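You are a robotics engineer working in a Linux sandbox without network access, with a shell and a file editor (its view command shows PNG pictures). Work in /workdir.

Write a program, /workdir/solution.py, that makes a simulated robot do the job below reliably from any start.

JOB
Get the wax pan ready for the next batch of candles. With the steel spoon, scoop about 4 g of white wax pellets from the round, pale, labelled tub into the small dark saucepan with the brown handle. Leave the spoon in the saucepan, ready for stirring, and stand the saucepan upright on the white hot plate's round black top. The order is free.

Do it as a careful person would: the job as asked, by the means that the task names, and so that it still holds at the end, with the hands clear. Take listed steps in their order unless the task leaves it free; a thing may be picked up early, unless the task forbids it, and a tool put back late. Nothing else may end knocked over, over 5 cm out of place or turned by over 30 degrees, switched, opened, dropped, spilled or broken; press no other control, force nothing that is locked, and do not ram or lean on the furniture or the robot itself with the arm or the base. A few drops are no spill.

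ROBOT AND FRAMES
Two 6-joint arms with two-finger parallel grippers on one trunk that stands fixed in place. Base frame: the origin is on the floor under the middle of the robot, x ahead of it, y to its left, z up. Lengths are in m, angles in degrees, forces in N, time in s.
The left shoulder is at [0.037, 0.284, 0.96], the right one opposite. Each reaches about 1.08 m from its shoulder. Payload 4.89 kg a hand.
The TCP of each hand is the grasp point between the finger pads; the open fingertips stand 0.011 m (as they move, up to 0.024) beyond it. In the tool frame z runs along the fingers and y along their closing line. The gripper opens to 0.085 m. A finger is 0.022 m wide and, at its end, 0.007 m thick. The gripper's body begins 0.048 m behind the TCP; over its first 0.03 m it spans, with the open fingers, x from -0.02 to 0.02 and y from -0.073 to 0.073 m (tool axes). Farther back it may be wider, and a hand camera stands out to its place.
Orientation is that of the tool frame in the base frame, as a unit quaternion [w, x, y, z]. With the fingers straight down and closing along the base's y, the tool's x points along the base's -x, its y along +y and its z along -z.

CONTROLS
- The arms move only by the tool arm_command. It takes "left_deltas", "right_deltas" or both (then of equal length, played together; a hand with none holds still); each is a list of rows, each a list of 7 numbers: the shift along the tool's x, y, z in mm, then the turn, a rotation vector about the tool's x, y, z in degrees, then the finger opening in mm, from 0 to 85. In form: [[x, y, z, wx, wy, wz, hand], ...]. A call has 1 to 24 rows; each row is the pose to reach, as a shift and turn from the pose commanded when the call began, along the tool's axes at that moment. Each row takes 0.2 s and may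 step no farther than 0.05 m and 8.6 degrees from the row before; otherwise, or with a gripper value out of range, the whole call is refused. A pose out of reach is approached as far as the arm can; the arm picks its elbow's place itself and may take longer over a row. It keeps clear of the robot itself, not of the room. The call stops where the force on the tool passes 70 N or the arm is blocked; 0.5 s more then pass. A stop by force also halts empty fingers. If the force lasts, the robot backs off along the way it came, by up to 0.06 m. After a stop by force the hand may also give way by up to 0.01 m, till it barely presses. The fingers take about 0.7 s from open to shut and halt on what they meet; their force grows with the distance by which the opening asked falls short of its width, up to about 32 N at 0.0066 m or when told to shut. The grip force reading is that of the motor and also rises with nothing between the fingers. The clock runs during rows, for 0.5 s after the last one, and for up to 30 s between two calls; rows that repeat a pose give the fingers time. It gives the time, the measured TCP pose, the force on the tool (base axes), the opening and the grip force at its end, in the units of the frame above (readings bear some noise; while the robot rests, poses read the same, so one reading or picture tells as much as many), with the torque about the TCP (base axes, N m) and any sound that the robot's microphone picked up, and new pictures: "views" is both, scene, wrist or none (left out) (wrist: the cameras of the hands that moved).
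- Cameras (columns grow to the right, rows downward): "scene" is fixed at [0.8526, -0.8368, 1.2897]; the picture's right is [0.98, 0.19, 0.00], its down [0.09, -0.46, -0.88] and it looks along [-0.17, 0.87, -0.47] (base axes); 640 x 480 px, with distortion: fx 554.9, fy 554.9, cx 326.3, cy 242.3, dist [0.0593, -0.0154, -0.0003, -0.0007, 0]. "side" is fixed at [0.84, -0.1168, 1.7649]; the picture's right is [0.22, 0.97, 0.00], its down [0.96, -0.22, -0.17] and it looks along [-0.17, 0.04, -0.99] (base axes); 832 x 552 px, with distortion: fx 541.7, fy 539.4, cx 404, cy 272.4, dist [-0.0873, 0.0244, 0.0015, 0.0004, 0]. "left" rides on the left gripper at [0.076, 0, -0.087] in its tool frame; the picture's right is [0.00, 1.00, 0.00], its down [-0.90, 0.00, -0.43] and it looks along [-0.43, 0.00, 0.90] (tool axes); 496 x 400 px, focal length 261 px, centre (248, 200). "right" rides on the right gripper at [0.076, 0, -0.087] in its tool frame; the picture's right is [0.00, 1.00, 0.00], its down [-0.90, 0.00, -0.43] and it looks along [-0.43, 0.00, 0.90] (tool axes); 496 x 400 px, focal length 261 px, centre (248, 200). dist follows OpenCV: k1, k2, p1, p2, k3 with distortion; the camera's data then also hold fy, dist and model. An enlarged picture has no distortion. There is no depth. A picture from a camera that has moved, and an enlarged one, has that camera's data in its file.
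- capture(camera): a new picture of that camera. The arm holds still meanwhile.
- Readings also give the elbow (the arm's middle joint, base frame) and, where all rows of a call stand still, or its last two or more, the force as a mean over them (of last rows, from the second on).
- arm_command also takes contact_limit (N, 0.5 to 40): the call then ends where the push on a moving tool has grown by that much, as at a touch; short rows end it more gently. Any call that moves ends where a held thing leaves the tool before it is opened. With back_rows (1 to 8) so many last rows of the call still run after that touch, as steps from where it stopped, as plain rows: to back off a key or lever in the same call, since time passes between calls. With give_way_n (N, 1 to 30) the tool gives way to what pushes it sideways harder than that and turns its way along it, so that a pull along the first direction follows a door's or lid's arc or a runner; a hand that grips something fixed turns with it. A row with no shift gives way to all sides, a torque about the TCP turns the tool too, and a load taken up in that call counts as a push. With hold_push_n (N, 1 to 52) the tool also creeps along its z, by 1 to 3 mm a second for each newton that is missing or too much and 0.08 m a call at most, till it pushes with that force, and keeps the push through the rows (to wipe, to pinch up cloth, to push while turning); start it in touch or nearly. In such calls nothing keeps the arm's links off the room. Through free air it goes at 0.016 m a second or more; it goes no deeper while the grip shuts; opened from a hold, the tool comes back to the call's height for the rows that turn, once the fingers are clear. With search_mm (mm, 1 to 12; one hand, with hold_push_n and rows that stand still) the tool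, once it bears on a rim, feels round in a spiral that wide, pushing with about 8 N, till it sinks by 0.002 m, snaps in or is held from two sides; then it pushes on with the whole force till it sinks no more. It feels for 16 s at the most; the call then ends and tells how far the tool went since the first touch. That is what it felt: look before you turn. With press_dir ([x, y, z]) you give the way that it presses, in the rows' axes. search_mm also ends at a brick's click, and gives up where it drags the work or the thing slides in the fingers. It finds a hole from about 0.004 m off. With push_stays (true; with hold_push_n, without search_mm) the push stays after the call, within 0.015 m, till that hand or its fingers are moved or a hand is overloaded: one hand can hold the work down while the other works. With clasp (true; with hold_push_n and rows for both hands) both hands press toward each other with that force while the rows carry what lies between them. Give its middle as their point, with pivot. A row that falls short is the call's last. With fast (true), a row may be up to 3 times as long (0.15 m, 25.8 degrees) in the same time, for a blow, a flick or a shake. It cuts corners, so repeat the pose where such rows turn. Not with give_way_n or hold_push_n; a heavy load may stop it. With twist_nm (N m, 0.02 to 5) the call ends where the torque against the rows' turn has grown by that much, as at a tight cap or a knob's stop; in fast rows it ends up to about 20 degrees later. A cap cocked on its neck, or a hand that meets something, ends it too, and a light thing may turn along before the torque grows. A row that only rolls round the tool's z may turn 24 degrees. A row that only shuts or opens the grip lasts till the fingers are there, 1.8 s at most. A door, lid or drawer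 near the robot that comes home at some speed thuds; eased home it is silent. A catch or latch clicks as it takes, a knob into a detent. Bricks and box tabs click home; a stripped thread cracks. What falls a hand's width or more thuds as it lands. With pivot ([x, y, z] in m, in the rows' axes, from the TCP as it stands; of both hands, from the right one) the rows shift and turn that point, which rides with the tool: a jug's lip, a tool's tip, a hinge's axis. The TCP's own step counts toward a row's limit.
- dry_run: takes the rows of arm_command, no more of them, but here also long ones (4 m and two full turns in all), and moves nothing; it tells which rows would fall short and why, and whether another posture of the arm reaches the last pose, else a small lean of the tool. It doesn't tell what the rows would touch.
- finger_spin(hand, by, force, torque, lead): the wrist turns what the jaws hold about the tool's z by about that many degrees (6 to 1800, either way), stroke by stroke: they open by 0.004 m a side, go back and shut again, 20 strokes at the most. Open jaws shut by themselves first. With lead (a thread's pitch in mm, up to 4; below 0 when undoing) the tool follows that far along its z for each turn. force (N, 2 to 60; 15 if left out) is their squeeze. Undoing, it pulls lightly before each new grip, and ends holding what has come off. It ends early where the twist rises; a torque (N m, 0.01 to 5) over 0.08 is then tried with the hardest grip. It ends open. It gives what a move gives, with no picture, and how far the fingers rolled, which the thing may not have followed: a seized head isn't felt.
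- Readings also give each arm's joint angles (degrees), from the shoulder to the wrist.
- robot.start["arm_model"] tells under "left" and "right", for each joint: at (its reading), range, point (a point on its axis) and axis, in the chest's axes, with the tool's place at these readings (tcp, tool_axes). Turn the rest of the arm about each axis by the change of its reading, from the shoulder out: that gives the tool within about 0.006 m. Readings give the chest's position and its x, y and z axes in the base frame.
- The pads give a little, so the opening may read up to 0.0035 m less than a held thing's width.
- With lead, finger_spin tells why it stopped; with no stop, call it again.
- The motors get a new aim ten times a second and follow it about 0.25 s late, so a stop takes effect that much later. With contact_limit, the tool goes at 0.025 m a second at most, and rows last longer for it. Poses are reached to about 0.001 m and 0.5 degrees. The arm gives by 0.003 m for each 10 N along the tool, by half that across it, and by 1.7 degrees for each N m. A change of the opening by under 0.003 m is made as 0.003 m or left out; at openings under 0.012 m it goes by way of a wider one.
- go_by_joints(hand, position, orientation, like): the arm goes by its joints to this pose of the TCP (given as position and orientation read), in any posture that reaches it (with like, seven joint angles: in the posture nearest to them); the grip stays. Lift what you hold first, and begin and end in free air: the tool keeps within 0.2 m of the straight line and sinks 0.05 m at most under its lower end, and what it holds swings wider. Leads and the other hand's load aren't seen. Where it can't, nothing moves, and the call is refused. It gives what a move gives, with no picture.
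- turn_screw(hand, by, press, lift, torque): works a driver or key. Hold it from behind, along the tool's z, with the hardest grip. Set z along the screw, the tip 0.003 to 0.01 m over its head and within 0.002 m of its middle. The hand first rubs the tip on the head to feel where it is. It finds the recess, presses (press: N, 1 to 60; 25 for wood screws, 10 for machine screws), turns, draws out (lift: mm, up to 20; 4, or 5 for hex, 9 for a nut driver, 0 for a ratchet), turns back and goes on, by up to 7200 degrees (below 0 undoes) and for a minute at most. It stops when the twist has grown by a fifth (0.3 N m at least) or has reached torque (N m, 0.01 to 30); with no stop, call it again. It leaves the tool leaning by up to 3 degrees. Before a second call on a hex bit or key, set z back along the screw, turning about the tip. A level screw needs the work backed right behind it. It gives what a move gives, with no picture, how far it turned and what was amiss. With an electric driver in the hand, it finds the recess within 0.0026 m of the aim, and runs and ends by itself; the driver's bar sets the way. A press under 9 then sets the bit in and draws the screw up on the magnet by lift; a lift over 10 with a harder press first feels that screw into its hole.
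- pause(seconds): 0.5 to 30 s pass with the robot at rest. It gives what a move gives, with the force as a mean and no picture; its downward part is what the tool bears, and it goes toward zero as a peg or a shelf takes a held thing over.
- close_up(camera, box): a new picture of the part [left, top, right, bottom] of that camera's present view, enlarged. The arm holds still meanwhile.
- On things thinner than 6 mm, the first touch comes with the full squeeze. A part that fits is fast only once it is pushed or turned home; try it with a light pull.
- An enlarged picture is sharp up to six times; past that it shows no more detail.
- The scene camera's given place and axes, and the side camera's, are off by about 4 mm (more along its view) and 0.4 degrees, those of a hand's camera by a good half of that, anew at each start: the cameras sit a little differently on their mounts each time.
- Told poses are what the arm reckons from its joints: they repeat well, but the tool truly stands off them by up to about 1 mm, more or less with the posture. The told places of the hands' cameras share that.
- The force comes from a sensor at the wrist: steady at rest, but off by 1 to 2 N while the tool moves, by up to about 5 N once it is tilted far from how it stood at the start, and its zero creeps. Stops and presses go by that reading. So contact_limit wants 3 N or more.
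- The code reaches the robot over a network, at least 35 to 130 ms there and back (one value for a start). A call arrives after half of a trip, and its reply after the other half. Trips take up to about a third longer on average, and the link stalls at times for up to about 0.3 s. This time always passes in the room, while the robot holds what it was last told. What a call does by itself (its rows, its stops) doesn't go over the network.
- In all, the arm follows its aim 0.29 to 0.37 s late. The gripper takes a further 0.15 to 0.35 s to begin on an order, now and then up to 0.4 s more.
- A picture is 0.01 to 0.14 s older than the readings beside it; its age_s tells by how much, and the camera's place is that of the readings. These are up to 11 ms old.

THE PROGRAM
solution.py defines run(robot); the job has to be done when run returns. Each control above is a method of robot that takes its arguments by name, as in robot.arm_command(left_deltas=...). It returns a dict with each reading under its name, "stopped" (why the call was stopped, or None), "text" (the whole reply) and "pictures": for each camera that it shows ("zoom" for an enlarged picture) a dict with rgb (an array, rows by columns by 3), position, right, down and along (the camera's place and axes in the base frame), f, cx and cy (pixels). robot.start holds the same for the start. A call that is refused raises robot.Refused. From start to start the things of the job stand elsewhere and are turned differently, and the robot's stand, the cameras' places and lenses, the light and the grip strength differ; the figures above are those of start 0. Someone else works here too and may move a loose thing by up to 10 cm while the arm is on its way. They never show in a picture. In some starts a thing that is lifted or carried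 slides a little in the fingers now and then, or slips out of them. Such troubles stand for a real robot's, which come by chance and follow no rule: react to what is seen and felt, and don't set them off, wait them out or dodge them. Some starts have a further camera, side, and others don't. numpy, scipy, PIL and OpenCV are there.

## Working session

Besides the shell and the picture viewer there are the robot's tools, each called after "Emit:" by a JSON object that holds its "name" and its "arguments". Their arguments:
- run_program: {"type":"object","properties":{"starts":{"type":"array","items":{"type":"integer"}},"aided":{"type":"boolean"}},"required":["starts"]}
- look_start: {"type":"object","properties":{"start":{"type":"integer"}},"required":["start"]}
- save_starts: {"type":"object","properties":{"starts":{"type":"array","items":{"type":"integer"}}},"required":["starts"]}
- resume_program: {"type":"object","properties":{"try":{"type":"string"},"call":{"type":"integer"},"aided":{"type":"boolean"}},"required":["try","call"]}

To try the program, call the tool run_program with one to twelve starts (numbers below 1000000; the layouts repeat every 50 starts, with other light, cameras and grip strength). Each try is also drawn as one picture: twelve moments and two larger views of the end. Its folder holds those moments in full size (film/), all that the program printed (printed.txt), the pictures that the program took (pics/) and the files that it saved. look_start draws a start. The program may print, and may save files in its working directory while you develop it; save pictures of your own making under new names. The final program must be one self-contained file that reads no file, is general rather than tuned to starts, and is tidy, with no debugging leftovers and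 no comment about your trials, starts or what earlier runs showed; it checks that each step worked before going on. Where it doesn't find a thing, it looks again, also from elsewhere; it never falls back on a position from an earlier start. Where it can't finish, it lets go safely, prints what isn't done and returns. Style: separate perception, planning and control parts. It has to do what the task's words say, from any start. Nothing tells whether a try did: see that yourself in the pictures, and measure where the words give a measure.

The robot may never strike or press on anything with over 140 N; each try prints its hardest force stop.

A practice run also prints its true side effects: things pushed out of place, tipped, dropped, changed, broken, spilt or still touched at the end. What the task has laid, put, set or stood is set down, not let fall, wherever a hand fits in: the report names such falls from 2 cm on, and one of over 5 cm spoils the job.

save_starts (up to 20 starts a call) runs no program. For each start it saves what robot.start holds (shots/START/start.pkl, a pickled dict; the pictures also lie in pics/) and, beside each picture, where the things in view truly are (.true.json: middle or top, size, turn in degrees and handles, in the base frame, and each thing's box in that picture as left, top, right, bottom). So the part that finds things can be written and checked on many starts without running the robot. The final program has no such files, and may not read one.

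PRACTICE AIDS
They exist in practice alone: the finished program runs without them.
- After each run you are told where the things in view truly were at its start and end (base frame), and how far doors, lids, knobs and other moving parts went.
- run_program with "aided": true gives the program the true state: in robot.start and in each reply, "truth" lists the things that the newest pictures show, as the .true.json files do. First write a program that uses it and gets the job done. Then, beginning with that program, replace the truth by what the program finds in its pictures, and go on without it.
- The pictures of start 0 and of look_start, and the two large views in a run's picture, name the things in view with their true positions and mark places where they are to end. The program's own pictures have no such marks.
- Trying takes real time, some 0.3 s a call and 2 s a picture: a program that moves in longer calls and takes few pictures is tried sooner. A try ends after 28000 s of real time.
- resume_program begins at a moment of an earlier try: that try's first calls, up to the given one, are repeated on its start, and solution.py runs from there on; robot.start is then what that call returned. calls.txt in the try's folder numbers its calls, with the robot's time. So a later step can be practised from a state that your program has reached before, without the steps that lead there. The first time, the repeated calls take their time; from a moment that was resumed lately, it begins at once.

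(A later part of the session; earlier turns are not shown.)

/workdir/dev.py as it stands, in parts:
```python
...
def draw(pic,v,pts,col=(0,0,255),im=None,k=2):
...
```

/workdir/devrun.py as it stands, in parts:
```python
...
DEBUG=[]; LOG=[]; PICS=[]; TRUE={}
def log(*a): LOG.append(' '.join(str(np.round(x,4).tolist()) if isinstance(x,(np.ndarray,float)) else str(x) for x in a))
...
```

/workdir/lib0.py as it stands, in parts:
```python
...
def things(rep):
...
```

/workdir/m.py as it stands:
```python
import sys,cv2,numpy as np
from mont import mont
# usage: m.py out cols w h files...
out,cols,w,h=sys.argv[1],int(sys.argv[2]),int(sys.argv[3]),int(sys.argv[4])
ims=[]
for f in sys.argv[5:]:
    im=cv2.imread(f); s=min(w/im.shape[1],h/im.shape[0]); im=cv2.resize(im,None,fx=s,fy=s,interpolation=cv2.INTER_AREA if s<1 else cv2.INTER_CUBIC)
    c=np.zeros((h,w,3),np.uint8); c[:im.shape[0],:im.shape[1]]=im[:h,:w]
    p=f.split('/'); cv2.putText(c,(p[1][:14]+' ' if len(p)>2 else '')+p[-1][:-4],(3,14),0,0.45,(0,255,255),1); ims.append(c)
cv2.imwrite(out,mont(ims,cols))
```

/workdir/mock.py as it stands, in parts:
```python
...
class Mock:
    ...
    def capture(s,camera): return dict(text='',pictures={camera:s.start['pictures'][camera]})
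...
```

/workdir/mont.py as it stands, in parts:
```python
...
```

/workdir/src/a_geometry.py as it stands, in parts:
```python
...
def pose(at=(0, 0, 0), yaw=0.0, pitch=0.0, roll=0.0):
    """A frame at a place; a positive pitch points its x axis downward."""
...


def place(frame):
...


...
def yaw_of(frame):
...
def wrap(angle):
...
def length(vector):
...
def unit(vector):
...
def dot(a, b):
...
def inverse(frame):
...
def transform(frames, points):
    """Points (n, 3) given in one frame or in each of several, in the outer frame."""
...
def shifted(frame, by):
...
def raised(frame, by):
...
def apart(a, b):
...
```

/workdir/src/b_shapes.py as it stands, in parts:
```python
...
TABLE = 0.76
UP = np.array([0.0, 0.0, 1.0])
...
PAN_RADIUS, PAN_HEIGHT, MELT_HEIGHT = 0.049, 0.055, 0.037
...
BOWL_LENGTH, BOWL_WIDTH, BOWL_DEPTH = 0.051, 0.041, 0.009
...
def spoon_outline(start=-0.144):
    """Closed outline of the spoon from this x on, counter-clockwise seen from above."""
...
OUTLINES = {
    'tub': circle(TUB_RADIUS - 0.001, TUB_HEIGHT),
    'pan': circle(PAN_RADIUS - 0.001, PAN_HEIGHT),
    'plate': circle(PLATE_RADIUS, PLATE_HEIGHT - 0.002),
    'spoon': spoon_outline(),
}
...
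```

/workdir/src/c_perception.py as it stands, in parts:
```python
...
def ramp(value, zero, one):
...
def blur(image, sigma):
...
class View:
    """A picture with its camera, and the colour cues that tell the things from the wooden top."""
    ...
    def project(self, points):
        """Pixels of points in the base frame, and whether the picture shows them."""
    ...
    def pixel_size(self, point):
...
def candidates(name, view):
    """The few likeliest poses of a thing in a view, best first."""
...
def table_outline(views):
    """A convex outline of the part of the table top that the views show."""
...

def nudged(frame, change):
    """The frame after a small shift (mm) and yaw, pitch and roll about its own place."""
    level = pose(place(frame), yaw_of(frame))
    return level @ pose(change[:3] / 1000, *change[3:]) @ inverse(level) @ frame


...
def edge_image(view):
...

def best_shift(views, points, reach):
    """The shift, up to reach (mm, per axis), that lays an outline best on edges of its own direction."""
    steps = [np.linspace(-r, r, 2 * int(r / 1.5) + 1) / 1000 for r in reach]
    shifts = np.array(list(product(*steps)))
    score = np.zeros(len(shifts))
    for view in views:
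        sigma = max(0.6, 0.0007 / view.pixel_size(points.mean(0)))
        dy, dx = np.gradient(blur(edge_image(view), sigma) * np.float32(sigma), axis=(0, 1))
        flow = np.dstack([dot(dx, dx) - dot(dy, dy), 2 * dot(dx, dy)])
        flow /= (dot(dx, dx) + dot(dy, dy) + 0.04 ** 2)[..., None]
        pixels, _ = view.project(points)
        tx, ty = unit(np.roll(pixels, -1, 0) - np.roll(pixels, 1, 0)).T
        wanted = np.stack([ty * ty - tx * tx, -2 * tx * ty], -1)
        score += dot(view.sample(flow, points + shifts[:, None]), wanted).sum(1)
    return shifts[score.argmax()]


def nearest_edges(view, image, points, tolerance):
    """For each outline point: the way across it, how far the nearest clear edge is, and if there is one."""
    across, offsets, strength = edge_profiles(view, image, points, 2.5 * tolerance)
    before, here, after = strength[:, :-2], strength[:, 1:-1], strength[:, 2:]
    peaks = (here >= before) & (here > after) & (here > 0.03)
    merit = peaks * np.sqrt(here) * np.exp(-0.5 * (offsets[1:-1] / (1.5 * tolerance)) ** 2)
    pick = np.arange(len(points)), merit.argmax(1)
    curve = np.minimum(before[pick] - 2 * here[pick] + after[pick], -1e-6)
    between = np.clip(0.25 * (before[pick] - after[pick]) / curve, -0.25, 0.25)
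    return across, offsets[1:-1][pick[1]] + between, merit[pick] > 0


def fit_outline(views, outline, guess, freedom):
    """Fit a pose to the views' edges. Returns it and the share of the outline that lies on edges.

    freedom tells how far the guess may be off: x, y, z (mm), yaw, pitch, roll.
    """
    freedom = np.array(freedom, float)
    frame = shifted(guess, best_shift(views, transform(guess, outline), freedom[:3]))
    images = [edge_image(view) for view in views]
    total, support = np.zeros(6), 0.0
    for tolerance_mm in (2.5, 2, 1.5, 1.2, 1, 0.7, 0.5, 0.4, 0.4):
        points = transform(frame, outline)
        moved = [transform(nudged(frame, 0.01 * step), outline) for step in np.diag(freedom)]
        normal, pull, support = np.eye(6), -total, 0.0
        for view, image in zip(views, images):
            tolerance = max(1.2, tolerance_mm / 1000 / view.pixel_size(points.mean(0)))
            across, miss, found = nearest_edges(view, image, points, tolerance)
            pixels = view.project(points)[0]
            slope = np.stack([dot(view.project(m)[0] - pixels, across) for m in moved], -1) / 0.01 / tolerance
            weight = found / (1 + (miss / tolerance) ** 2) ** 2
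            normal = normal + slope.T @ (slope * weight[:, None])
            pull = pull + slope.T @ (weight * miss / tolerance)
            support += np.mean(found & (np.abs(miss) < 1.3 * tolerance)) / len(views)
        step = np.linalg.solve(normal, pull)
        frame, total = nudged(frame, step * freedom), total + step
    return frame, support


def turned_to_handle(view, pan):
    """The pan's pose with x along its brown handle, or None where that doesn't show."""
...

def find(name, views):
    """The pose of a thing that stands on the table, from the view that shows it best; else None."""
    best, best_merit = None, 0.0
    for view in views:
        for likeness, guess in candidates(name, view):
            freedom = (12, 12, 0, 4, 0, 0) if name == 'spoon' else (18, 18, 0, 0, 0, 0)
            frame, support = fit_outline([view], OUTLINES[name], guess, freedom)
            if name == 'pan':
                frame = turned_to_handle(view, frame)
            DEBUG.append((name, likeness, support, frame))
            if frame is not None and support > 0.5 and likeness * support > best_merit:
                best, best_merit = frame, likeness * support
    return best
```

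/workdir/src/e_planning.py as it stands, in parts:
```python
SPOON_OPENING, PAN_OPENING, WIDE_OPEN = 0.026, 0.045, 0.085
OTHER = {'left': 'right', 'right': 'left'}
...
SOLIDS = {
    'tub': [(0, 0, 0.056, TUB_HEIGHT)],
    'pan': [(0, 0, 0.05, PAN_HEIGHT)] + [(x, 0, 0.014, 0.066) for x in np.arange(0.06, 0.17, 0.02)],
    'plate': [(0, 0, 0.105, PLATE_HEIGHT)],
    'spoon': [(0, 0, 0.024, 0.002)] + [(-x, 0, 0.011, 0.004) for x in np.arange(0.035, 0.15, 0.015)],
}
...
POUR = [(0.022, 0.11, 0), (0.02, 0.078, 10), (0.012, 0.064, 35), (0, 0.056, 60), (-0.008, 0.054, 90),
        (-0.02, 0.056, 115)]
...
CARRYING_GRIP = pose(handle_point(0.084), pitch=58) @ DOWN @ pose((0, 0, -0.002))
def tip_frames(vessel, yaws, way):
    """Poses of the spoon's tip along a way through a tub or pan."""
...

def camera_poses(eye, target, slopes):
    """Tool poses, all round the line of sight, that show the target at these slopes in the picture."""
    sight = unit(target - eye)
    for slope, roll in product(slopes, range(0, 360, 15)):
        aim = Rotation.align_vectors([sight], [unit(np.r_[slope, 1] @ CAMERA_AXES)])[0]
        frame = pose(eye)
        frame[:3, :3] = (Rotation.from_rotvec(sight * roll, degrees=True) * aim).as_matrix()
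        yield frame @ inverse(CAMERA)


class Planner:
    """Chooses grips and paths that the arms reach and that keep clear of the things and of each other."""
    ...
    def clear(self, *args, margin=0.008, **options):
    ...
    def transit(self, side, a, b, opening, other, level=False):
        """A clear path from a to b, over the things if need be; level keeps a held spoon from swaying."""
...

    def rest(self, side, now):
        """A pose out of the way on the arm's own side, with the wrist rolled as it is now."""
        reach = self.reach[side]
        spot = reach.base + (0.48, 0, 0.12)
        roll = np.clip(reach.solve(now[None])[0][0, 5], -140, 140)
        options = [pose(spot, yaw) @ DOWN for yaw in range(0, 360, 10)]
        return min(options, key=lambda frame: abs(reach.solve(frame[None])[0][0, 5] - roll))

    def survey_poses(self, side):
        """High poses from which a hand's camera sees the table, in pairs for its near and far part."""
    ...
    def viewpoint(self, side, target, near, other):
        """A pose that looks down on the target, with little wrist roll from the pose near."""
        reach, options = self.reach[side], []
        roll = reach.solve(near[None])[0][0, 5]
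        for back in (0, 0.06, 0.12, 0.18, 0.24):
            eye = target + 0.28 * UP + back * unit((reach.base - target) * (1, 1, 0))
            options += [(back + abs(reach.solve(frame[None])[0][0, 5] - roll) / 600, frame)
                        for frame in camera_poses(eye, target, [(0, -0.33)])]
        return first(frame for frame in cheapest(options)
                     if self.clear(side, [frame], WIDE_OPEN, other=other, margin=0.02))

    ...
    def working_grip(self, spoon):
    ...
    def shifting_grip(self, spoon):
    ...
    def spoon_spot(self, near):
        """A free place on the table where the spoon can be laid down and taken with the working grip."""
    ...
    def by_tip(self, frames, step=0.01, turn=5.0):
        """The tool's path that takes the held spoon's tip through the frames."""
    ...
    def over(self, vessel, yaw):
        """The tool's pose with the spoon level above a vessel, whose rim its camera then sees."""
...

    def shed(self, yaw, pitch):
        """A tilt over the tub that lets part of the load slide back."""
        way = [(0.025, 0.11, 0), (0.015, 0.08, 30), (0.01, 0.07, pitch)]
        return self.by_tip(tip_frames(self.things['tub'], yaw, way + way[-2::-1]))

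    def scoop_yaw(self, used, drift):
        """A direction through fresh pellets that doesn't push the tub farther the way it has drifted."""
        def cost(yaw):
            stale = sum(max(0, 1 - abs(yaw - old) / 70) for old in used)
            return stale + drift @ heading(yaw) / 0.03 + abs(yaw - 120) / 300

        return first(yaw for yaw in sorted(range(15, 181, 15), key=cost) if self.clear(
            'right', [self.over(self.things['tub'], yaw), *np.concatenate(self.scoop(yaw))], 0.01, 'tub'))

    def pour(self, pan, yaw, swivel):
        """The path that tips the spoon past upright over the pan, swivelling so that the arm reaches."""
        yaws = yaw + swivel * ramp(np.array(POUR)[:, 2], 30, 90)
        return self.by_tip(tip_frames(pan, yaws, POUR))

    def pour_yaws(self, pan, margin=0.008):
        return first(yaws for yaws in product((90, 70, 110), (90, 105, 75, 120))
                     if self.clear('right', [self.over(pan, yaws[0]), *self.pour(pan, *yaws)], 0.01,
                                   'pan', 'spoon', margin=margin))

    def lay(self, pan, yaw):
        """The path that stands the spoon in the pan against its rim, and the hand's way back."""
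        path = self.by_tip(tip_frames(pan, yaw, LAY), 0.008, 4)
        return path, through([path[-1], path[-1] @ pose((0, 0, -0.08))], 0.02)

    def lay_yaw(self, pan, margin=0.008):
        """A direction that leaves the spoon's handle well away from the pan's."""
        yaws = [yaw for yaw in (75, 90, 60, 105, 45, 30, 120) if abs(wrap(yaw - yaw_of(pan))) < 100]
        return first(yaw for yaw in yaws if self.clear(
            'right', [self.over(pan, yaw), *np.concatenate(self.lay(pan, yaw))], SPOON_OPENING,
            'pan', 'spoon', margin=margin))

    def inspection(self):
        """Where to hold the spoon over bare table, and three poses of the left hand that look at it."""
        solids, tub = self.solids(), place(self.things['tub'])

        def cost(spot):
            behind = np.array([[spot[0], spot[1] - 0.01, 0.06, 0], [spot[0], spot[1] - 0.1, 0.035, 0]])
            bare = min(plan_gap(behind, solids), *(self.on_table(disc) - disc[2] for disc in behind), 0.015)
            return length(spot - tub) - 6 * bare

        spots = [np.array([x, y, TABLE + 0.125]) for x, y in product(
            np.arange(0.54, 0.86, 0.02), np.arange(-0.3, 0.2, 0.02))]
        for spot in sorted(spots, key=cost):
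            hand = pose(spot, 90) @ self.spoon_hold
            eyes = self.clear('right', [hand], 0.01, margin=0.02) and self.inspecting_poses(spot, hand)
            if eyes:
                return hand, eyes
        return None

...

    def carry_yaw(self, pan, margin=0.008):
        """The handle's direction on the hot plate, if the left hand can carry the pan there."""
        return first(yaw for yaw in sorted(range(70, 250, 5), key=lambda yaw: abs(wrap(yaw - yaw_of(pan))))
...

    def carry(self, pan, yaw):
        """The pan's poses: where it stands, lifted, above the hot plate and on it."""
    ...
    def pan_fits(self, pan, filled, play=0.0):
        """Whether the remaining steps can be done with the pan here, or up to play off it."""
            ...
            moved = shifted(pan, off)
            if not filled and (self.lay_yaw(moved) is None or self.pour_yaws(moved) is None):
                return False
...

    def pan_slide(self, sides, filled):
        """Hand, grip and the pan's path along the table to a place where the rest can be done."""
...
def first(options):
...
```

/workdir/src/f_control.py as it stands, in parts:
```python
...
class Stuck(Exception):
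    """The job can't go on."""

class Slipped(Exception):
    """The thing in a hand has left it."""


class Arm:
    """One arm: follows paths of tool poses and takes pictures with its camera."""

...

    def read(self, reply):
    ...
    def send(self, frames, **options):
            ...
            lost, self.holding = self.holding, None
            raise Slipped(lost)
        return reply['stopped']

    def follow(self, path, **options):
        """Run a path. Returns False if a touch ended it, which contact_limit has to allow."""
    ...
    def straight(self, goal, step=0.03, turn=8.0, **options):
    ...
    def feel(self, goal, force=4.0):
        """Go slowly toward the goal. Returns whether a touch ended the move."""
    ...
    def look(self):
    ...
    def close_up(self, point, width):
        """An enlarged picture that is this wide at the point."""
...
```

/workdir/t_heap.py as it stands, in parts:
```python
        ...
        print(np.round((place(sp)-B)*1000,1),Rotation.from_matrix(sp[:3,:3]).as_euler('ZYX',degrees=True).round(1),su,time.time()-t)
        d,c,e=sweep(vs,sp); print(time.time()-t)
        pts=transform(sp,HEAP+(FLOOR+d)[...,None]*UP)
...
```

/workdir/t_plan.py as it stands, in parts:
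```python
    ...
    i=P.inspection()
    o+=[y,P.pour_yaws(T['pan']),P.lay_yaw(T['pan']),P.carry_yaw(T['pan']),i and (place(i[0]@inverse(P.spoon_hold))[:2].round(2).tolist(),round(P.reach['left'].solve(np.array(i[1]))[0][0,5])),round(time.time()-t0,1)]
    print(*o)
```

View /workdir/tmp/m.png

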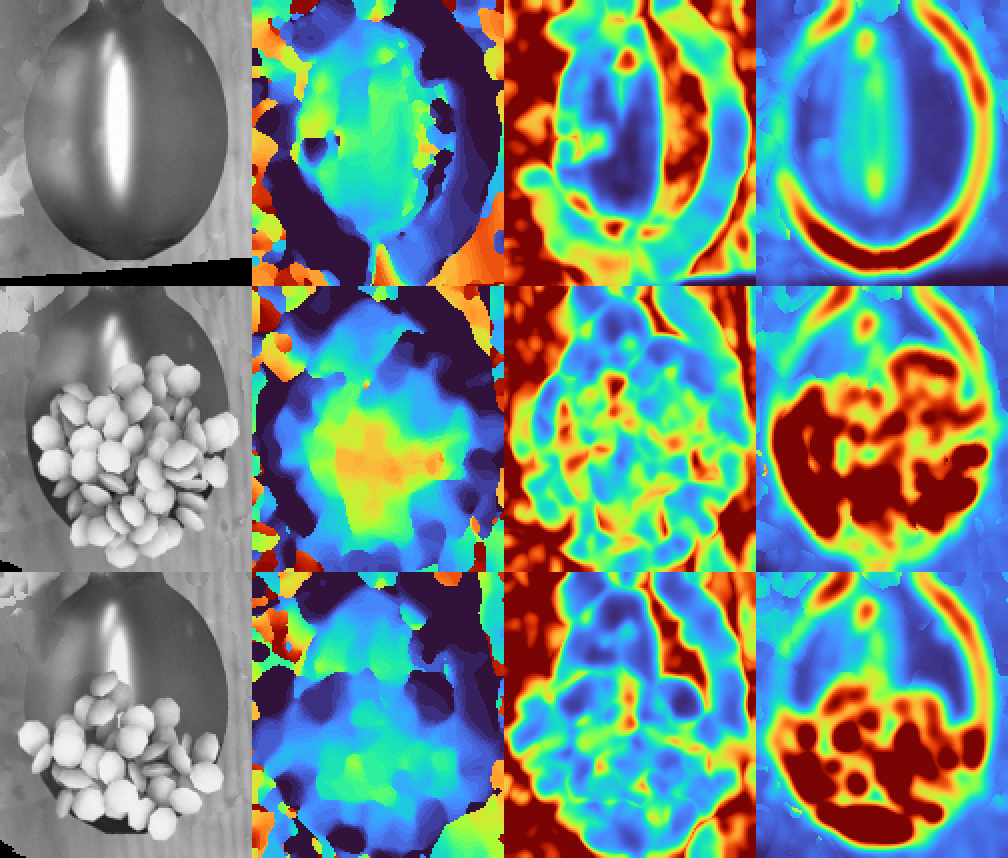

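```bash
cd /workdir && python - <<'E'
s=open('t_heap.py').read()
s=s.replace("""        d,c,e=sweep""","""        for it in range(2):
            for v in vs:
                f,_=fit_outline([v],spoon_outline(-0.04),sp,(1,1,0,0,0,0)); v.eye=v.eye-(place(f)-place(sp)); print('   off',((place(f)-place(sp))*1000).round(2),round(_,2))
            sp,su=fit_outline(vs,spoon_outline(-0.07),sp,(1,1,1,1,1,1))
            print(np.round((place(sp)-B)*1000,1),Rotation.from_matrix(sp[:3,:3]).as_euler('ZYX',degrees=True).round(1),su)
        cv2.imwrite(f'tmp/o_{r}.png',np.hstack([draw(p,v,transform(sp,spoon_outline(-0.07)))[:,250:850] for p,v in zip(ps,vs)]))
        d,c,e=sweep""")
open('t_heap.py','w').write(s)
E
python t_heap.py
```

```text
[-2.7  2.3  2.7] [90.5 -0.  -0.4] 0.8727272727272728 0.1417703628540039
   off [-0.05 -0.13  0.  ] 0.99
   off [ 0.02 -0.23  0.  ] 0.99
   off [-0.01  0.44  0.  ] 0.99
[-2.7  2.4  2.8] [90.5  0.  -0.3] 0.8757575757575757
   off [-0.03 -0.01  0.  ] 0.99
   off [-0.01 -0.01  0.  ] 0.99
   off [ 0.01 -0.    0.  ] 0.99
[-2.7  2.4  2.8] [90.5  0.  -0.3] 0.8757575757575757
0.7255513668060303
[-2.7  2.1  5.5] [90.7 -2.  -0.5] 0.7848484848484849 0.13651084899902344
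   off [ 0.03 -0.12  0.  ] 0.88
   off [-0.21 -0.13  0.  ] 0.84
   off [0.11 0.07 0.  ] 0.85
[-2.7  2.2  5.7] [90.7 -1.9 -0.4] 0.796969696969697
   off [-0.04 -0.    0.  ] 0.86
   off [-0.01 -0.01  0.  ] 0.82
   off [0.02 0.01 0.  ] 0.85
[-2.7  2.2  5.8] [90.7 -1.8 -0.4] 0.7878787878787878
0.7218451499938965
[-3.7  3.1  4.2] [91.  -1.  -0.3] 0.7787878787878788 0.12770366668701172
   off [ 0.03 -0.13  0.  ] 0.82
   off [-0.07  0.1   0.  ] 0.82
   off [ 0.02 -0.03  0.  ] 0.85
[-3.6  3.1  4.2] [91.  -1.  -0.2] 0.7757575757575758
   off [-0.   -0.01  0.  ] 0.82
   off [-0.01 -0.01  0.  ] 0.82
   off [-0.01 -0.    0.  ] 0.84
[-3.6  3.1  4.2] [91.  -1.  -0.2] 0.7757575757575758
0.7072579860687256
```

View /workdir/tmp/o_022_start4.png

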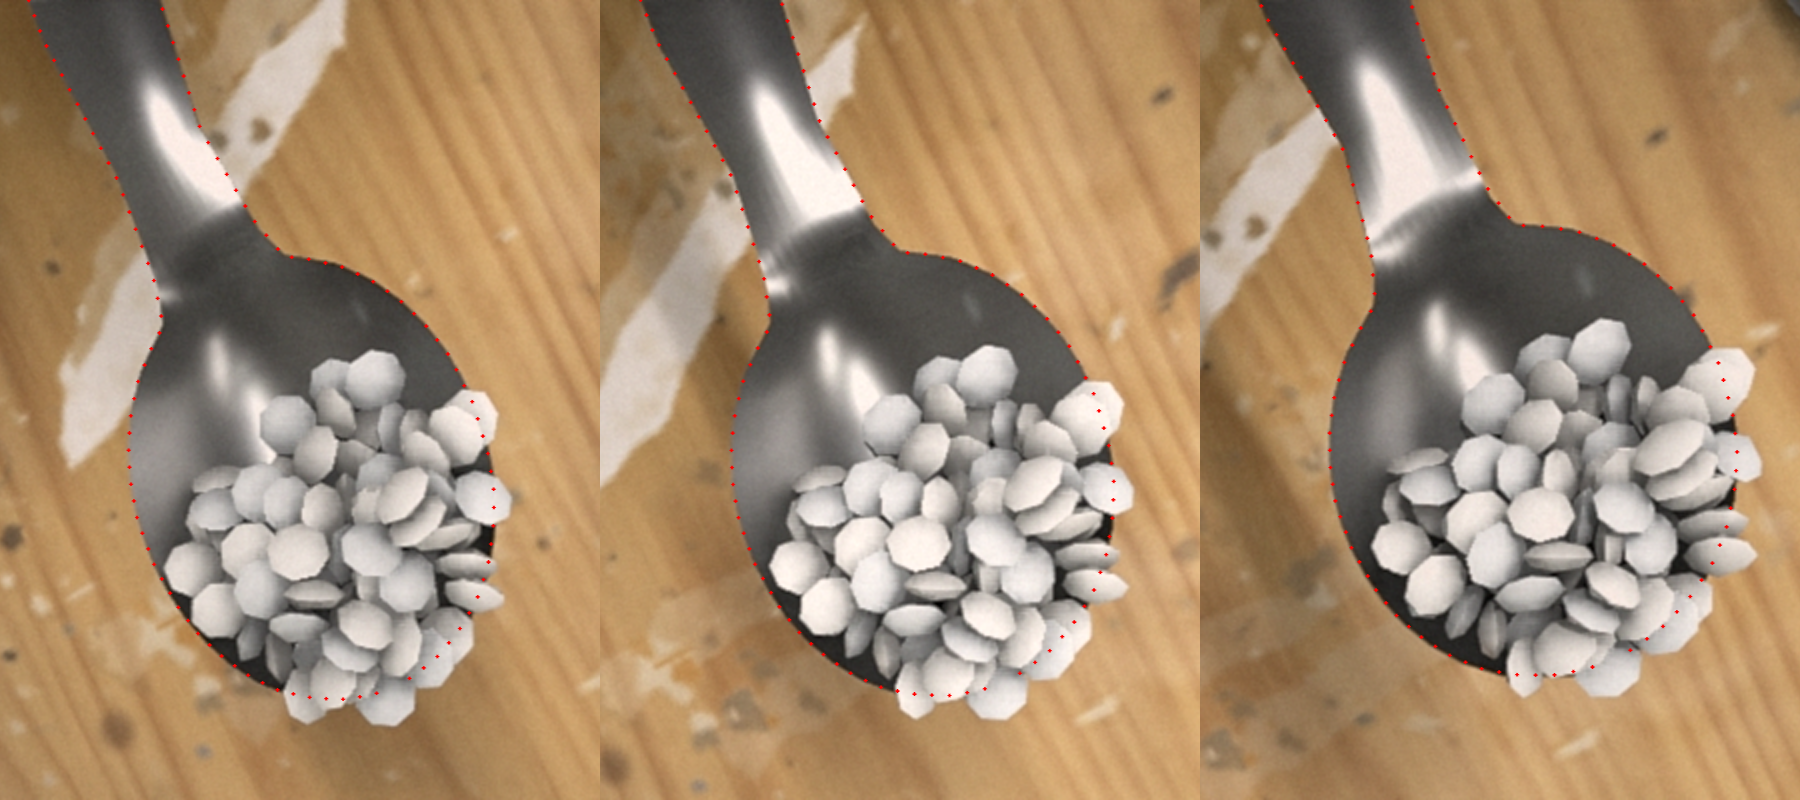

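```bash
cd /workdir && ls shots/5/pics; python m.py tmp/m.png 2 640 480 shots/5/pics/000_scene.png shots/12/pics/000_scene.png start0/pics/000_side.png shots/20/pics/000_scene.png
```

```text
000_left.json
000_left.png
000_left.true.json
000_right.json
000_right.png
000_right.true.json
000_scene.json
000_scene.png
000_scene.true.json
000_side.json
000_side.png
000_side.true.json
```

View /workdir/tmp/m.png

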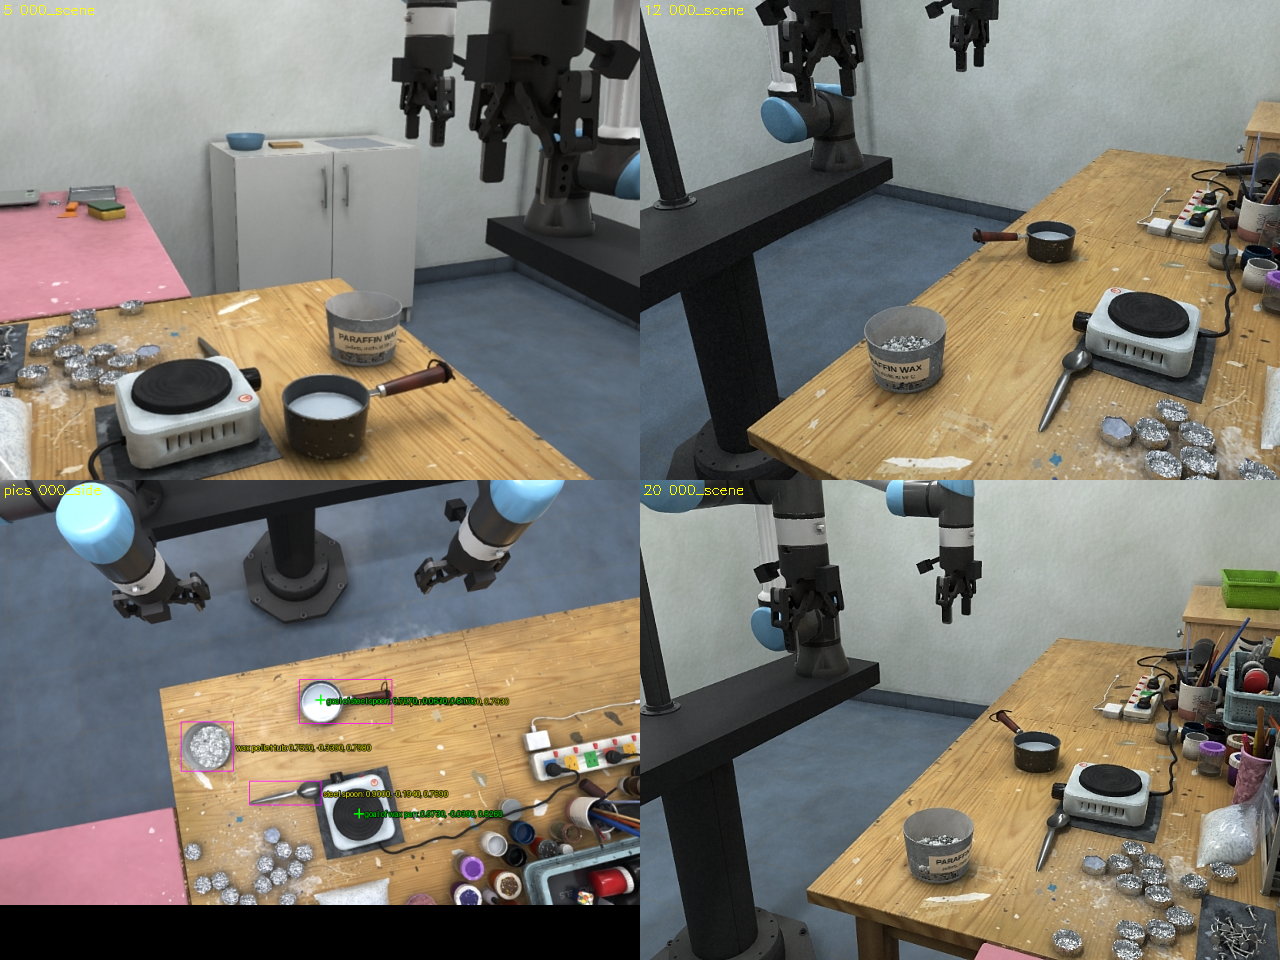

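```bash
cd /workdir && python - <<'E'
s=open('src/c_perception.py').read()
a=s.index('def best_shift'); b=s.index('def nearest_edges')
s=s[:a]+'''def edge_agreement(view, points, shifts):
    """How well an outline, after each shift, lies on edges of its own direction: 0 by chance, 1 at best."""
    sigma = max(0.6, 0.0007 / view.pixel_size(points.mean(0)))
    dy, dx = np.gradient(blur(edge_image(view), sigma) * np.float32(sigma), axis=(0, 1))
    flow = np.dstack([dot(dx, dx) - dot(dy, dy), 2 * dot(dx, dy)])
    flow /= (dot(dx, dx) + dot(dy, dy) + 0.04 ** 2)[..., None]
    pixels, shown = view.project(points)
    tx, ty = unit(np.roll(pixels, -1, 0) - np.roll(pixels, 1, 0)).T
    wanted = np.stack([ty * ty - tx * tx, -2 * tx * ty], -1)
    return dot(view.sample(flow, points + shifts[:, None]), wanted).sum(1) / max(shown.sum(), 0.7 * len(shown))


def best_shift(views, points, reach):
    """The shift, up to reach (mm, per axis), with which an outline agrees best with the views."""
    shifts = np.array(list(product(*[np.linspace(-r, r, 2 * int(r / 1.5) + 1) / 1000 for r in reach])))
    return shifts[sum(edge_agreement(view, points, shifts) for view in views).argmax()]


'''+s[b:]
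s=s.replace("Returns it and the share of the outline that lies on edges.","Returns it and how well its outline agrees with them.")
s=s.replace("total, support = np.zeros(6), 0.0","total = np.zeros(6)").replace("normal, pull, support = np.eye(6), -total, 0.0","normal, pull = np.eye(6), -total")
s=s.replace("            support += np.mean(found & (np.abs(miss) < 1.3 * tolerance)) / len(views)\n","")
s=s.replace("    return frame, support\n","    return frame, np.mean([edge_agreement(view, transform(frame, outline), np.zeros((1, 3))) for view in views])\n")
a=s.index('def find(')
s=s[:a]+'''def find(name, views):
    """The pose of a thing that stands on the table, from the view that shows it best; else None."""
    best, best_merit = None, 0.2
    for view in views:
        for likeness, guess in candidates(name, view):
            frame, agreement = fit_outline([view], OUTLINES[name], guess, FREEDOM[name])
            if name == 'pan':
                frame = turned_to_handle(view, frame)
            DEBUG.append((name, likeness, agreement, frame))
            if frame is not None and likeness * agreement > best_merit:
                best, best_merit = frame, likeness * agreement
    return best


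def track(name, view, guess, least=0.3):
    """The pose of a thing that is about where it was; None if it isn't there."""
    frame, agreement = fit_outline([view], OUTLINES[name], guess, FREEDOM[name])
    return frame if agreement > least else None


# ---- The load on the spoon -------------------------------------------------

HEAP_STEP = 0.0004
HEAP = np.stack(np.meshgrid(np.arange(-0.027, 0.032, HEAP_STEP), np.arange(-0.026, 0.026, HEAP_STEP), 0,
                            indexing='ij'), -1)[:, :, 0]
OUTWARD = length(HEAP[..., :2] / (BOWL_LENGTH / 2, BOWL_WIDTH / 2))  # 1 on the bowl's rim
HEAP[..., 2] = -BOWL_DEPTH * np.maximum(1 - OUTWARD ** 2, 0)
GRAMS_PER_ML = 0.5


class Bowl:
    """The held spoon's bowl, seen closely from several sides."""

    def __init__(self, views, guess):
        self.views = views
        self.frame, self.agreement = fit_outline(views, spoon_outline(-0.07), guess, (9, 9, 12, 5, 8, 8))
        self.frames = [fit_outline([view], spoon_outline(-0.04), self.frame, (1.5, 1.5, 0, 0, 0, 0))[0]
                       for view in views]
        self.shades = [blur(np.log(view.light), 0.8) for view in views]

    def sample(self, images, depth):
        """Each view's image on the surface that lies this high above the bowl."""
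        surface = HEAP + np.multiply.outer(depth, UP)
        return np.array([view.sample(image, transform(frame, surface))
                         for view, frame, image in zip(self.views, self.frames, images)])

    def depth_map(self):
        """For each place of the bowl, the height above it at which the views match best."""
        depths = np.arange(0, 0.024, 0.0005)
        details = [shade - blur(shade, 5) for shade in self.shades]
        layers = [self.sample(details, depth) for depth in depths]
        costs = [blur(layer.var(0), 3) / (blur(np.mean(layer ** 2, 0), 3) + 1e-5) for layer in layers]
        return ndimage.median_filter(depths[np.argmin(costs, 0)], 7)

    def pellets(self, empty, depth):
        """Where the bowl looks white and unlike the empty one."""
        now, before = self.sample(self.shades, depth), empty.sample(empty.shades, depth)
        change = np.maximum(now - ndimage.maximum_filter(before, (1, 5, 5)),
                            ndimage.minimum_filter(before, (1, 5, 5)) - now)
        white = self.sample([view.grey for view in self.views], depth)
        return blur(np.mean(white * ramp(change, 0.05, 0.2), 0), 3) > 0.4

    def grams(self, empty):
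        depth = self.depth_map()
        solid = self.pellets(empty, depth) * ramp(OUTWARD, 1.25, 1)
        return GRAMS_PER_ML * 1e6 * HEAP_STEP ** 2 * np.sum(depth * solid)


'''
s=s.replace("def nudged(frame",'''FREEDOM = dict.fromkeys(OUTLINES, (18, 18, 0, 0, 0, 0)) | {'spoon': (12, 12, 0, 4, 0, 0)}


def nudged(frame''')
open('src/c_perception.py','w').write(s)

s=open('src/e_planning.py').read()
a=s.index('    def shed(self'); b=s.index('    def scoop_yaw')
s=s[:a]+s[b:]
a=s.index('    def pour(self'); b=s.index('    def lay(self')
s=s[:a]+'''    def tipping(self, name, vessel, pitch=POUR[-1][2]):
        """The spoon's direction, and a path that tips it over a vessel and swivels so that the arm reaches."""
        full = np.array(POUR)
        pitches = np.r_[full[full[:, 2] < pitch, 2], pitch]
        way = np.stack([np.interp(pitches, full[:, 2], column) for column in full.T], -1)
        base = raised(vessel, SOLIDS[name][0][3] - PAN_HEIGHT)
        for yaw, swivel in product((90, 70, 110, 135), (90, 105, 75, 120, 45)):
            path = self.by_tip(tip_frames(base, yaw + swivel * ramp(pitches, 30, 90), way))
            if self.clear('right', [self.over(vessel, yaw), *path], 0.01, name, 'spoon'):
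                return yaw, path
        return None

'''+s[b:]
s=s.replace("self.pour_yaws(moved) is None","self.tipping('pan', moved) is None")
s=s.replace("spot = reach.base + (0.48, 0, 0.12)","spot = reach.base * (1, 2, 1) + (0.46, 0, 0.14)")
s=s.replace("for back in (0, 0.06, 0.12, 0.18, 0.24):","for back in (0.18, 0.24, 0.3):")
s=s.replace("A pose that looks down on the target,","A pose that looks down on the target at a slant,")
s=s.replace("def lay_yaw(self, pan, margin=0.008)","def lay_yaw(self, pan)").replace("def carry_yaw(self, pan, margin=0.008)","def carry_yaw(self, pan)").replace("'pan', 'spoon', margin=margin))","'pan', 'spoon'))")
open('src/e_planning.py','w').write(s)

s=open('src/f_control.py').read()
s=s.replace('''class Slipped(Exception):
    """The thing in a hand has left it."""
''','''class Setback(Exception):
    """A thing (its name is given first) isn't where it was thought to be: moved, missed or dropped."""
''').replace("raise Slipped(lost)","raise Setback(lost, 'slipped out of the fingers')")
open('src/f_control.py','w').write(s)
E
cat > src/g_job.py <<'E'
# =============================================================================
# The job
# =============================================================================

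GRAMS = 4.0
SPOON_PINCH = np.array([[-0.086, 0, 0]])


def needed(plan, what):
    if plan is None:
        raise Stuck('found no way to ' + what)
    return plan


class Job:
    """The steps of the job. Each keeps its progress here, so that work can go on after a setback."""

    def __init__(self, robot):
        self.robot = robot
        self.things = {}
        self.plan = Planner(robot.start, self.things)
        self.arms = {side: Arm(robot, side) for side in OTHER}
        self.left, self.right = self.arms['left'], self.arms['right']
        self.tub_home = None
        self.strokes = []
        self.station = self.empty_bowl = self.camera_bias = None
        self.load = self.poured = self.steepest = 0.0
        self.dosed = self.spoon_laid = self.pan_placed = False

    def work(self):
        self.survey()
        if not self.spoon_laid:
            self.stage_pan()
            if not self.right.holding:
                self.take_spoon()
            self.dose()
            self.lay_spoon()
        self.stage_pan()
        self.carry_pan()

    def undone(self):
        steps = {f'{GRAMS:g} g of pellets in the pan (it has about {self.poured:.1f} g)': self.dosed,
                 'the spoon in the pan': self.spoon_laid, 'the pan on the hot plate': self.pan_placed}
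        return [step for step, done in steps.items() if not done]

    # ---- Moving and looking ------------------------------------------------

    def go(self, arm, goal):
        other = self.arms[OTHER[arm.side]].pose
        path = self.plan.transit(arm.side, arm.pose, goal, arm.opening, other, level=bool(arm.holding))
        arm.follow(needed(path, f'move the {arm.side} arm'))

    def stand_back(self, arm):
        """Take an arm out of the other one's way."""
        goal = self.plan.rest(arm.side, arm.pose, level=bool(arm.holding))
        if apart(arm.pose, goal) > 0.02:
            self.go(arm, goal)

    def survey(self):
        """Find the things on the table, looking from further places while one is missing."""
        names = [name for name in OUTLINES if name != 'spoon' or not (self.right.holding or self.spoon_laid)]
        for turn in range(3):
            views = []
            for arm in self.arms.values():
                if not arm.holding:
                    self.stand_back(self.arms[OTHER[arm.side]])
                    for frame in self.plan.survey_poses(arm.side)[turn]:
                        self.go(arm, frame)
                        views.append(arm.look())
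            if self.plan.table is None:
                self.plan.table = table_outline(views)
            if turn > 0:
                views += [View(self.robot.capture(camera=camera)['pictures'][camera], on_hand=False)
                          for camera in self.robot.start['pictures'] if camera not in OTHER]
            found = {name: find(name, views) for name in names}
            self.things.update({name: frame for name, frame in found.items() if frame is not None})
            names = [name for name in names if name not in self.things]
            if not names:
                return
        raise Stuck('found no ' + ' and no '.join(names))

    def sight(self, arm, name):
        """Check with a hand's camera that a thing is still there, and take its exact place."""
        seen = track(name, arm.look(), self.things[name])
        if seen is None:
            raise Setback(name, 'is no longer in its place')
        self.things[name] = seen
        return seen

    def pinch(self, arm, name, least, most):
        """Shut the fingers and check that what they hold is as wide as it should be."""
        opening = arm.opening
        arm.grip(0)
        if not least < arm.gap < most:
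            arm.grip(opening)
            raise Setback(name, 'was not between the fingers')
        arm.holding = name

    # ---- Taking the spoon --------------------------------------------------

    def take_spoon(self):
        """Take the spoon by its handle; where the hand has no room for that, lay it elsewhere first."""
        self.stand_back(self.left)
        if self.plan.working_grip(self.things['spoon']) is None:
            self.pick_spoon(needed(self.plan.shifting_grip(self.things['spoon']), 'reach the spoon'))
            self.put_spoon_down()
        self.pick_spoon(needed(self.plan.working_grip(self.things['spoon']), 'take the spoon'))
        self.empty_bowl, self.load = None, 0.0

    def pick_spoon(self, grip):
        arm = self.right
        arm.opening = SPOON_OPENING
        self.go(arm, raised(self.things['spoon'] @ grip, 0.08))
        goal = self.sight(arm, 'spoon') @ grip
        if not self.touch_table(goal):
            raise Setback('spoon', 'could not be reached')
        self.pinch(arm, 'spoon', 0.006, 0.018)
        self.plan.spoon_hold = inverse(self.things.pop('spoon')) @ arm.pose
        arm.straight(raised(arm.pose, 0.1), 0.01)

    def touch_table(self, goal):
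        """Bring the right fingertips to just above the table. Returns False if they met something else."""
        arm = self.right
        arm.straight(raised(goal, 0.014), 0.02)
        arm.feel(raised(goal, -0.006), 3.5)
        height = arm.pose[2, 3] - goal[2, 3]
        arm.straight(raised(goal, height + 0.001))
        return height < 0.004

    def put_spoon_down(self):
        arm = self.right
        spot = needed(self.plan.spoon_spot(arm.pose @ inverse(self.plan.spoon_hold)), 'lay the spoon down')
        goal = spot @ self.plan.spoon_hold
        self.go(arm, raised(goal, 0.1))
        self.touch_table(goal)
        arm.grip(SPOON_OPENING)
        self.things['spoon'] = spot
        arm.straight(raised(goal, 0.08), 0.02)

    # ---- Dosing ------------------------------------------------------------

    def dose(self):
        """Scoop, measure the heap, shed what is too much over the tub, pour, and top up what is missing."""
        if self.empty_bowl is None:
            self.weigh()
        for attempt in range(24):
            wanted, leeway = GRAMS - self.poured, min(0.3 + 0.03 * attempt, 0.6)
            self.dosed = self.dosed or wanted - self.load < leeway and self.load < 0.25
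            if self.dosed:
                return
            if self.load > wanted + leeway:
                self.shed(wanted / self.load)
            elif self.load >= 0.25:
                self.pour()
            else:
                self.scoop(wanted)
        raise Stuck('the right amount of pellets would not stay on the spoon')

    def weigh(self):
        """Show the spoon to the left camera: measure its load and how it lies in the fingers."""
        if self.empty_bowl is None:
            self.station = needed(self.plan.inspection(), 'look at the spoon')
        spoon, eyes = self.station
        self.go(self.right, spoon @ self.plan.spoon_hold)
        views = []
        for eye in eyes:
            self.go(self.left, eye)
            views.append(self.left.close_up(place(spoon @ pose((-0.012, 0, 0))), 0.12))
        self.stand_back(self.left)
        expected = self.right.pose @ inverse(self.plan.spoon_hold)
        bowl = Bowl(views, expected)
        if bowl.agreement < 0.3:
            self.put_spoon_down()
            raise Setback('spoon', 'lay badly in the fingers')
        if self.empty_bowl is None:
            offset = transform(bowl.frame, SPOON_PINCH)[0] - transform(expected, SPOON_PINCH)[0]
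            self.empty_bowl, self.camera_bias = bowl, np.clip(offset, -0.004, 0.004)
        self.plan.spoon_hold = inverse(shifted(bowl.frame, -self.camera_bias)) @ self.right.pose
        self.load = bowl.grams(self.empty_bowl)

    def hover(self, name, yaw):
        """Hold the spoon over the tub or the pan and see exactly where that is."""
        self.go(self.right, self.plan.over(self.things[name], yaw))
        return self.sight(self.right, name)

    def scoop(self, wanted):
        if self.tub_home is None:
            self.tub_home = place(self.things['tub'])
        yaw = needed(self.plan.scoop_yaw(self.strokes, place(self.things['tub']) - self.tub_home), 'scoop')
        self.hover('tub', yaw)
        for path in self.plan.scoop(yaw, stroke_lift(wanted, len(self.strokes))):
            self.right.follow(path)
        self.strokes.append(yaw)
        self.steepest = 0.0
        self.weigh()

    def tip_spoon(self, name, *pitch):
        before = self.things[name]
        yaw, path = needed(self.plan.tipping(name, before, *pitch), 'tip the spoon over the ' + name)
        path = shifted(path, place(self.hover(name, yaw)) - place(before))
        self.right.follow(path)
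        return path[::-1]

    def shed(self, share):
        self.steepest = shedding_pitch(share, self.steepest)
        self.right.follow(self.tip_spoon('tub', self.steepest))
        self.weigh()

    def pour(self):
        way_back = self.tip_spoon('pan')
        self.poured, self.load = self.poured + self.load, 0.0
        self.right.follow(way_back)
        self.weigh()
        self.poured -= self.load

    def lay_spoon(self):
        arm = self.right
        yaw = needed(self.plan.lay_yaw(self.things['pan']), 'lay the spoon in the pan')
        path, way_back = self.plan.lay(self.hover('pan', yaw), yaw)
        arm.follow(path)
        arm.grip(SPOON_OPENING)
        arm.follow(way_back)
        self.spoon_laid = True
        arm.look()

    # ---- The pan -----------------------------------------------------------

    def stage_pan(self):
        """Slide and turn the pan on the table, if the arms can't do the rest where it stands."""
        if self.plan.pan_fits(self.things['pan'], self.spoon_laid, 0 if self.strokes else 0.012):
            return
        free = [side for side, arm in self.arms.items() if not arm.holding]
        side, grip, path = needed(self.plan.pan_slide(free, self.spoon_laid), 'bring the pan within reach')
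        arm = self.arms[side]
        self.stand_back(self.arms[OTHER[side]])
        arm.opening = PAN_OPENING
        self.go(arm, raised(path[0] @ grip, 0.08))
        seen = turned_to_handle(arm.look(), path[0])
        if seen is None or abs(wrap(yaw_of(seen) - yaw_of(path[0]))) > 6:
            raise Setback('pan', 'is no longer in its place')
        self.take_handle(arm, path[0] @ grip)
        arm.follow(path @ grip)
        self.things['pan'] = path[-1]
        self.leave_handle(arm)
        self.stand_back(arm)

    def take_handle(self, arm, goal):
        arm.straight(raised(goal, 0.04), 0.02)
        if arm.feel(goal, 5):
            raise Setback('pan', 'could not be reached')
        self.pinch(arm, 'pan', 0.012, 0.024)

    def leave_handle(self, arm):
        arm.grip(PAN_OPENING)
        arm.straight(raised(arm.pose, 0.08), 0.02)

    def carry_pan(self):
        """The left hand carries the pan by its handle while the right camera watches the hot plate."""
        arm = self.left
        yaw = needed(self.plan.carry_yaw(self.things['pan']), 'carry the pan')
        above, goal = self.plan.carry(self.things['pan'], yaw)[2:]
        self.stand_back(arm)
        watch = self.plan.viewpoint('right', place(goal), self.right.pose, above @ CARRYING_GRIP)
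        self.go(self.right, needed(watch, 'see the hot plate'))
        arm.opening = PAN_OPENING
        self.go(arm, raised(self.things['pan'] @ CARRYING_GRIP, 0.05))
        self.take_handle(arm, self.sight(arm, 'pan') @ CARRYING_GRIP)
        self.sight(self.right, 'plate')
        pan, lifted, above, goal = self.plan.carry(self.things['pan'], yaw)
        hold = inverse(pan) @ arm.pose
        for frame in (raised(pan, 0.012), lifted, above):
            arm.straight(frame @ hold, 0.012, 3)
            arm.look()
        self.right.look()
        arm.straight(raised(goal, 0.012) @ hold, 0.008)
        arm.feel(raised(goal, -0.008) @ hold, 4)
        self.leave_handle(arm)
        self.right.look()
        self.pan_placed = True

    # ---- Trouble -----------------------------------------------------------

    def recover(self, name):
        """Forget a thing's place and lift the hands clear, ready for a new survey."""
        self.things.pop(name, None)
        for arm in self.arms.values():
            if arm.pose[2, 3] < TABLE + 0.13:
                arm.straight(raised(arm.pose, TABLE + 0.14 - arm.pose[2, 3]), 0.02)

    def let_go(self):
        """Set down what the hands hold and take them clear."""
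        if self.right.holding == 'spoon':
            self.put_spoon_down()
        for arm in (self.right, self.left):
            self.stand_back(arm)


def run(robot):
    job = Job(robot)
    try:
        for _ in range(10):
            try:
                job.work()
                break
            except Setback as setback:
                print('The {} {}; looking again.'.format(*setback.args))
                job.recover(setback.args[0])
    except (Stuck, robot.Refused) as trouble:
        print(f'Stopping: {trouble}.')
    try:
        job.let_go()
    except (Stuck, Setback, robot.Refused) as trouble:
        print(f'Could not take the hands clear: {trouble}.')
    if job.undone():
        print('Not done: ' + '; '.join(job.undone()) + '.')
    else:
        print(f'Done, with about {job.poured + job.load:.1f} g of pellets.')
E
python - <<'E'
s=open('/workdir/src/e_planning.py').read()
s=s.replace('''    def rest(self, side, now):
        """A pose out of the way on the arm's own side, with the wrist rolled as it is now."""
        reach = self.reach[side]
        spot = reach.base * (1, 2, 1) + (0.46, 0, 0.14)
''','''    def rest(self, side, now, level):
        """A pose out of the way on the arm's own side: with the spoon level, or with little wrist roll."""
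        reach = self.reach[side]
        spot = reach.base * (1, 2, 1) + (0.46, 0, 0.14)
        if level:
            return pose(spot, 90) @ self.spoon_hold
''')
s=s.replace("                return hand, eyes\n","                return pose(spot, 90), eyes\n")
s=s.replace('''def camera_poses(''','''def stroke_lift(grams, strokes):
    """How far above its deepest to run a stroke for this load; each earlier stroke has thinned the bed."""
    return max(0.0, np.interp(grams, (0.5, 4), (0.009, 0.001)) - 0.002 * strokes)


def shedding_pitch(share, steepest):
    """The pitch at which about this share of a load stays on the spoon, beyond the steepest it has borne."""
    return min(max(np.interp(share, (0.2, 0.5, 0.9), (78, 62, 42)), steepest + 6), POUR[-1][2])


def camera_poses(''')
open('/workdir/src/e_planning.py','w').write(s)
s=open('/workdir/t_plan.py').read()
s=s.replace("P.pour_yaws(T['pan'])","P.tipping('pan',T['pan'])[0],[(P.tipping('tub',T['tub'],p) or [None])[0] for p in (45,70,115)]").replace("place(i[0]@inverse(P.spoon_hold))","place(i[0])")
open('/workdir/t_plan.py','w').write(s)
E
python t_plan.py 0 40 | grep -n None; cat t_find.py; python --version
```

```text
from dev import *
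cams=sys.argv[1].split(',')
res={}
t0=time.time()
for s in range(int(sys.argv[2]),int(sys.argv[3])):
    d,t=load(s); T=true_frames(t)
    for c in cams:
        v=View(d['pictures'][c],c in('left','right'))
        for n in T:
            DEBUG.clear(); f=find(n,[v]); vis=v.project(transform(T[n],OUTLINES[n]))[1].mean()
            for _,l,su,fr in DEBUG:
                if fr is None: continue
                e=(place(fr)-place(T[n]))*1000; good=length(e)<12
                res.setdefault((n,good),[]).append([l,su,e[0],e[1],wrap(yaw_of(fr)-yaw_of(T[n]))])
            if (f is None and vis>0.95) or (f is not None and apart(f,T[n])>0.012): print(s,c,n,'vis',round(vis,2),'MISS' if f is None else ('WRONG',((place(f)-place(T[n]))*1000).round()),[(round(float(l),2),round(float(su),2)) for _,l,su,fr in DEBUG])
for k,v in sorted(res.items()): print(k,len(v),np.percentile(v,[0,50,100],axis=0).T.round(2).tolist())
print(time.time()-t0)
Python 3.13.15
```

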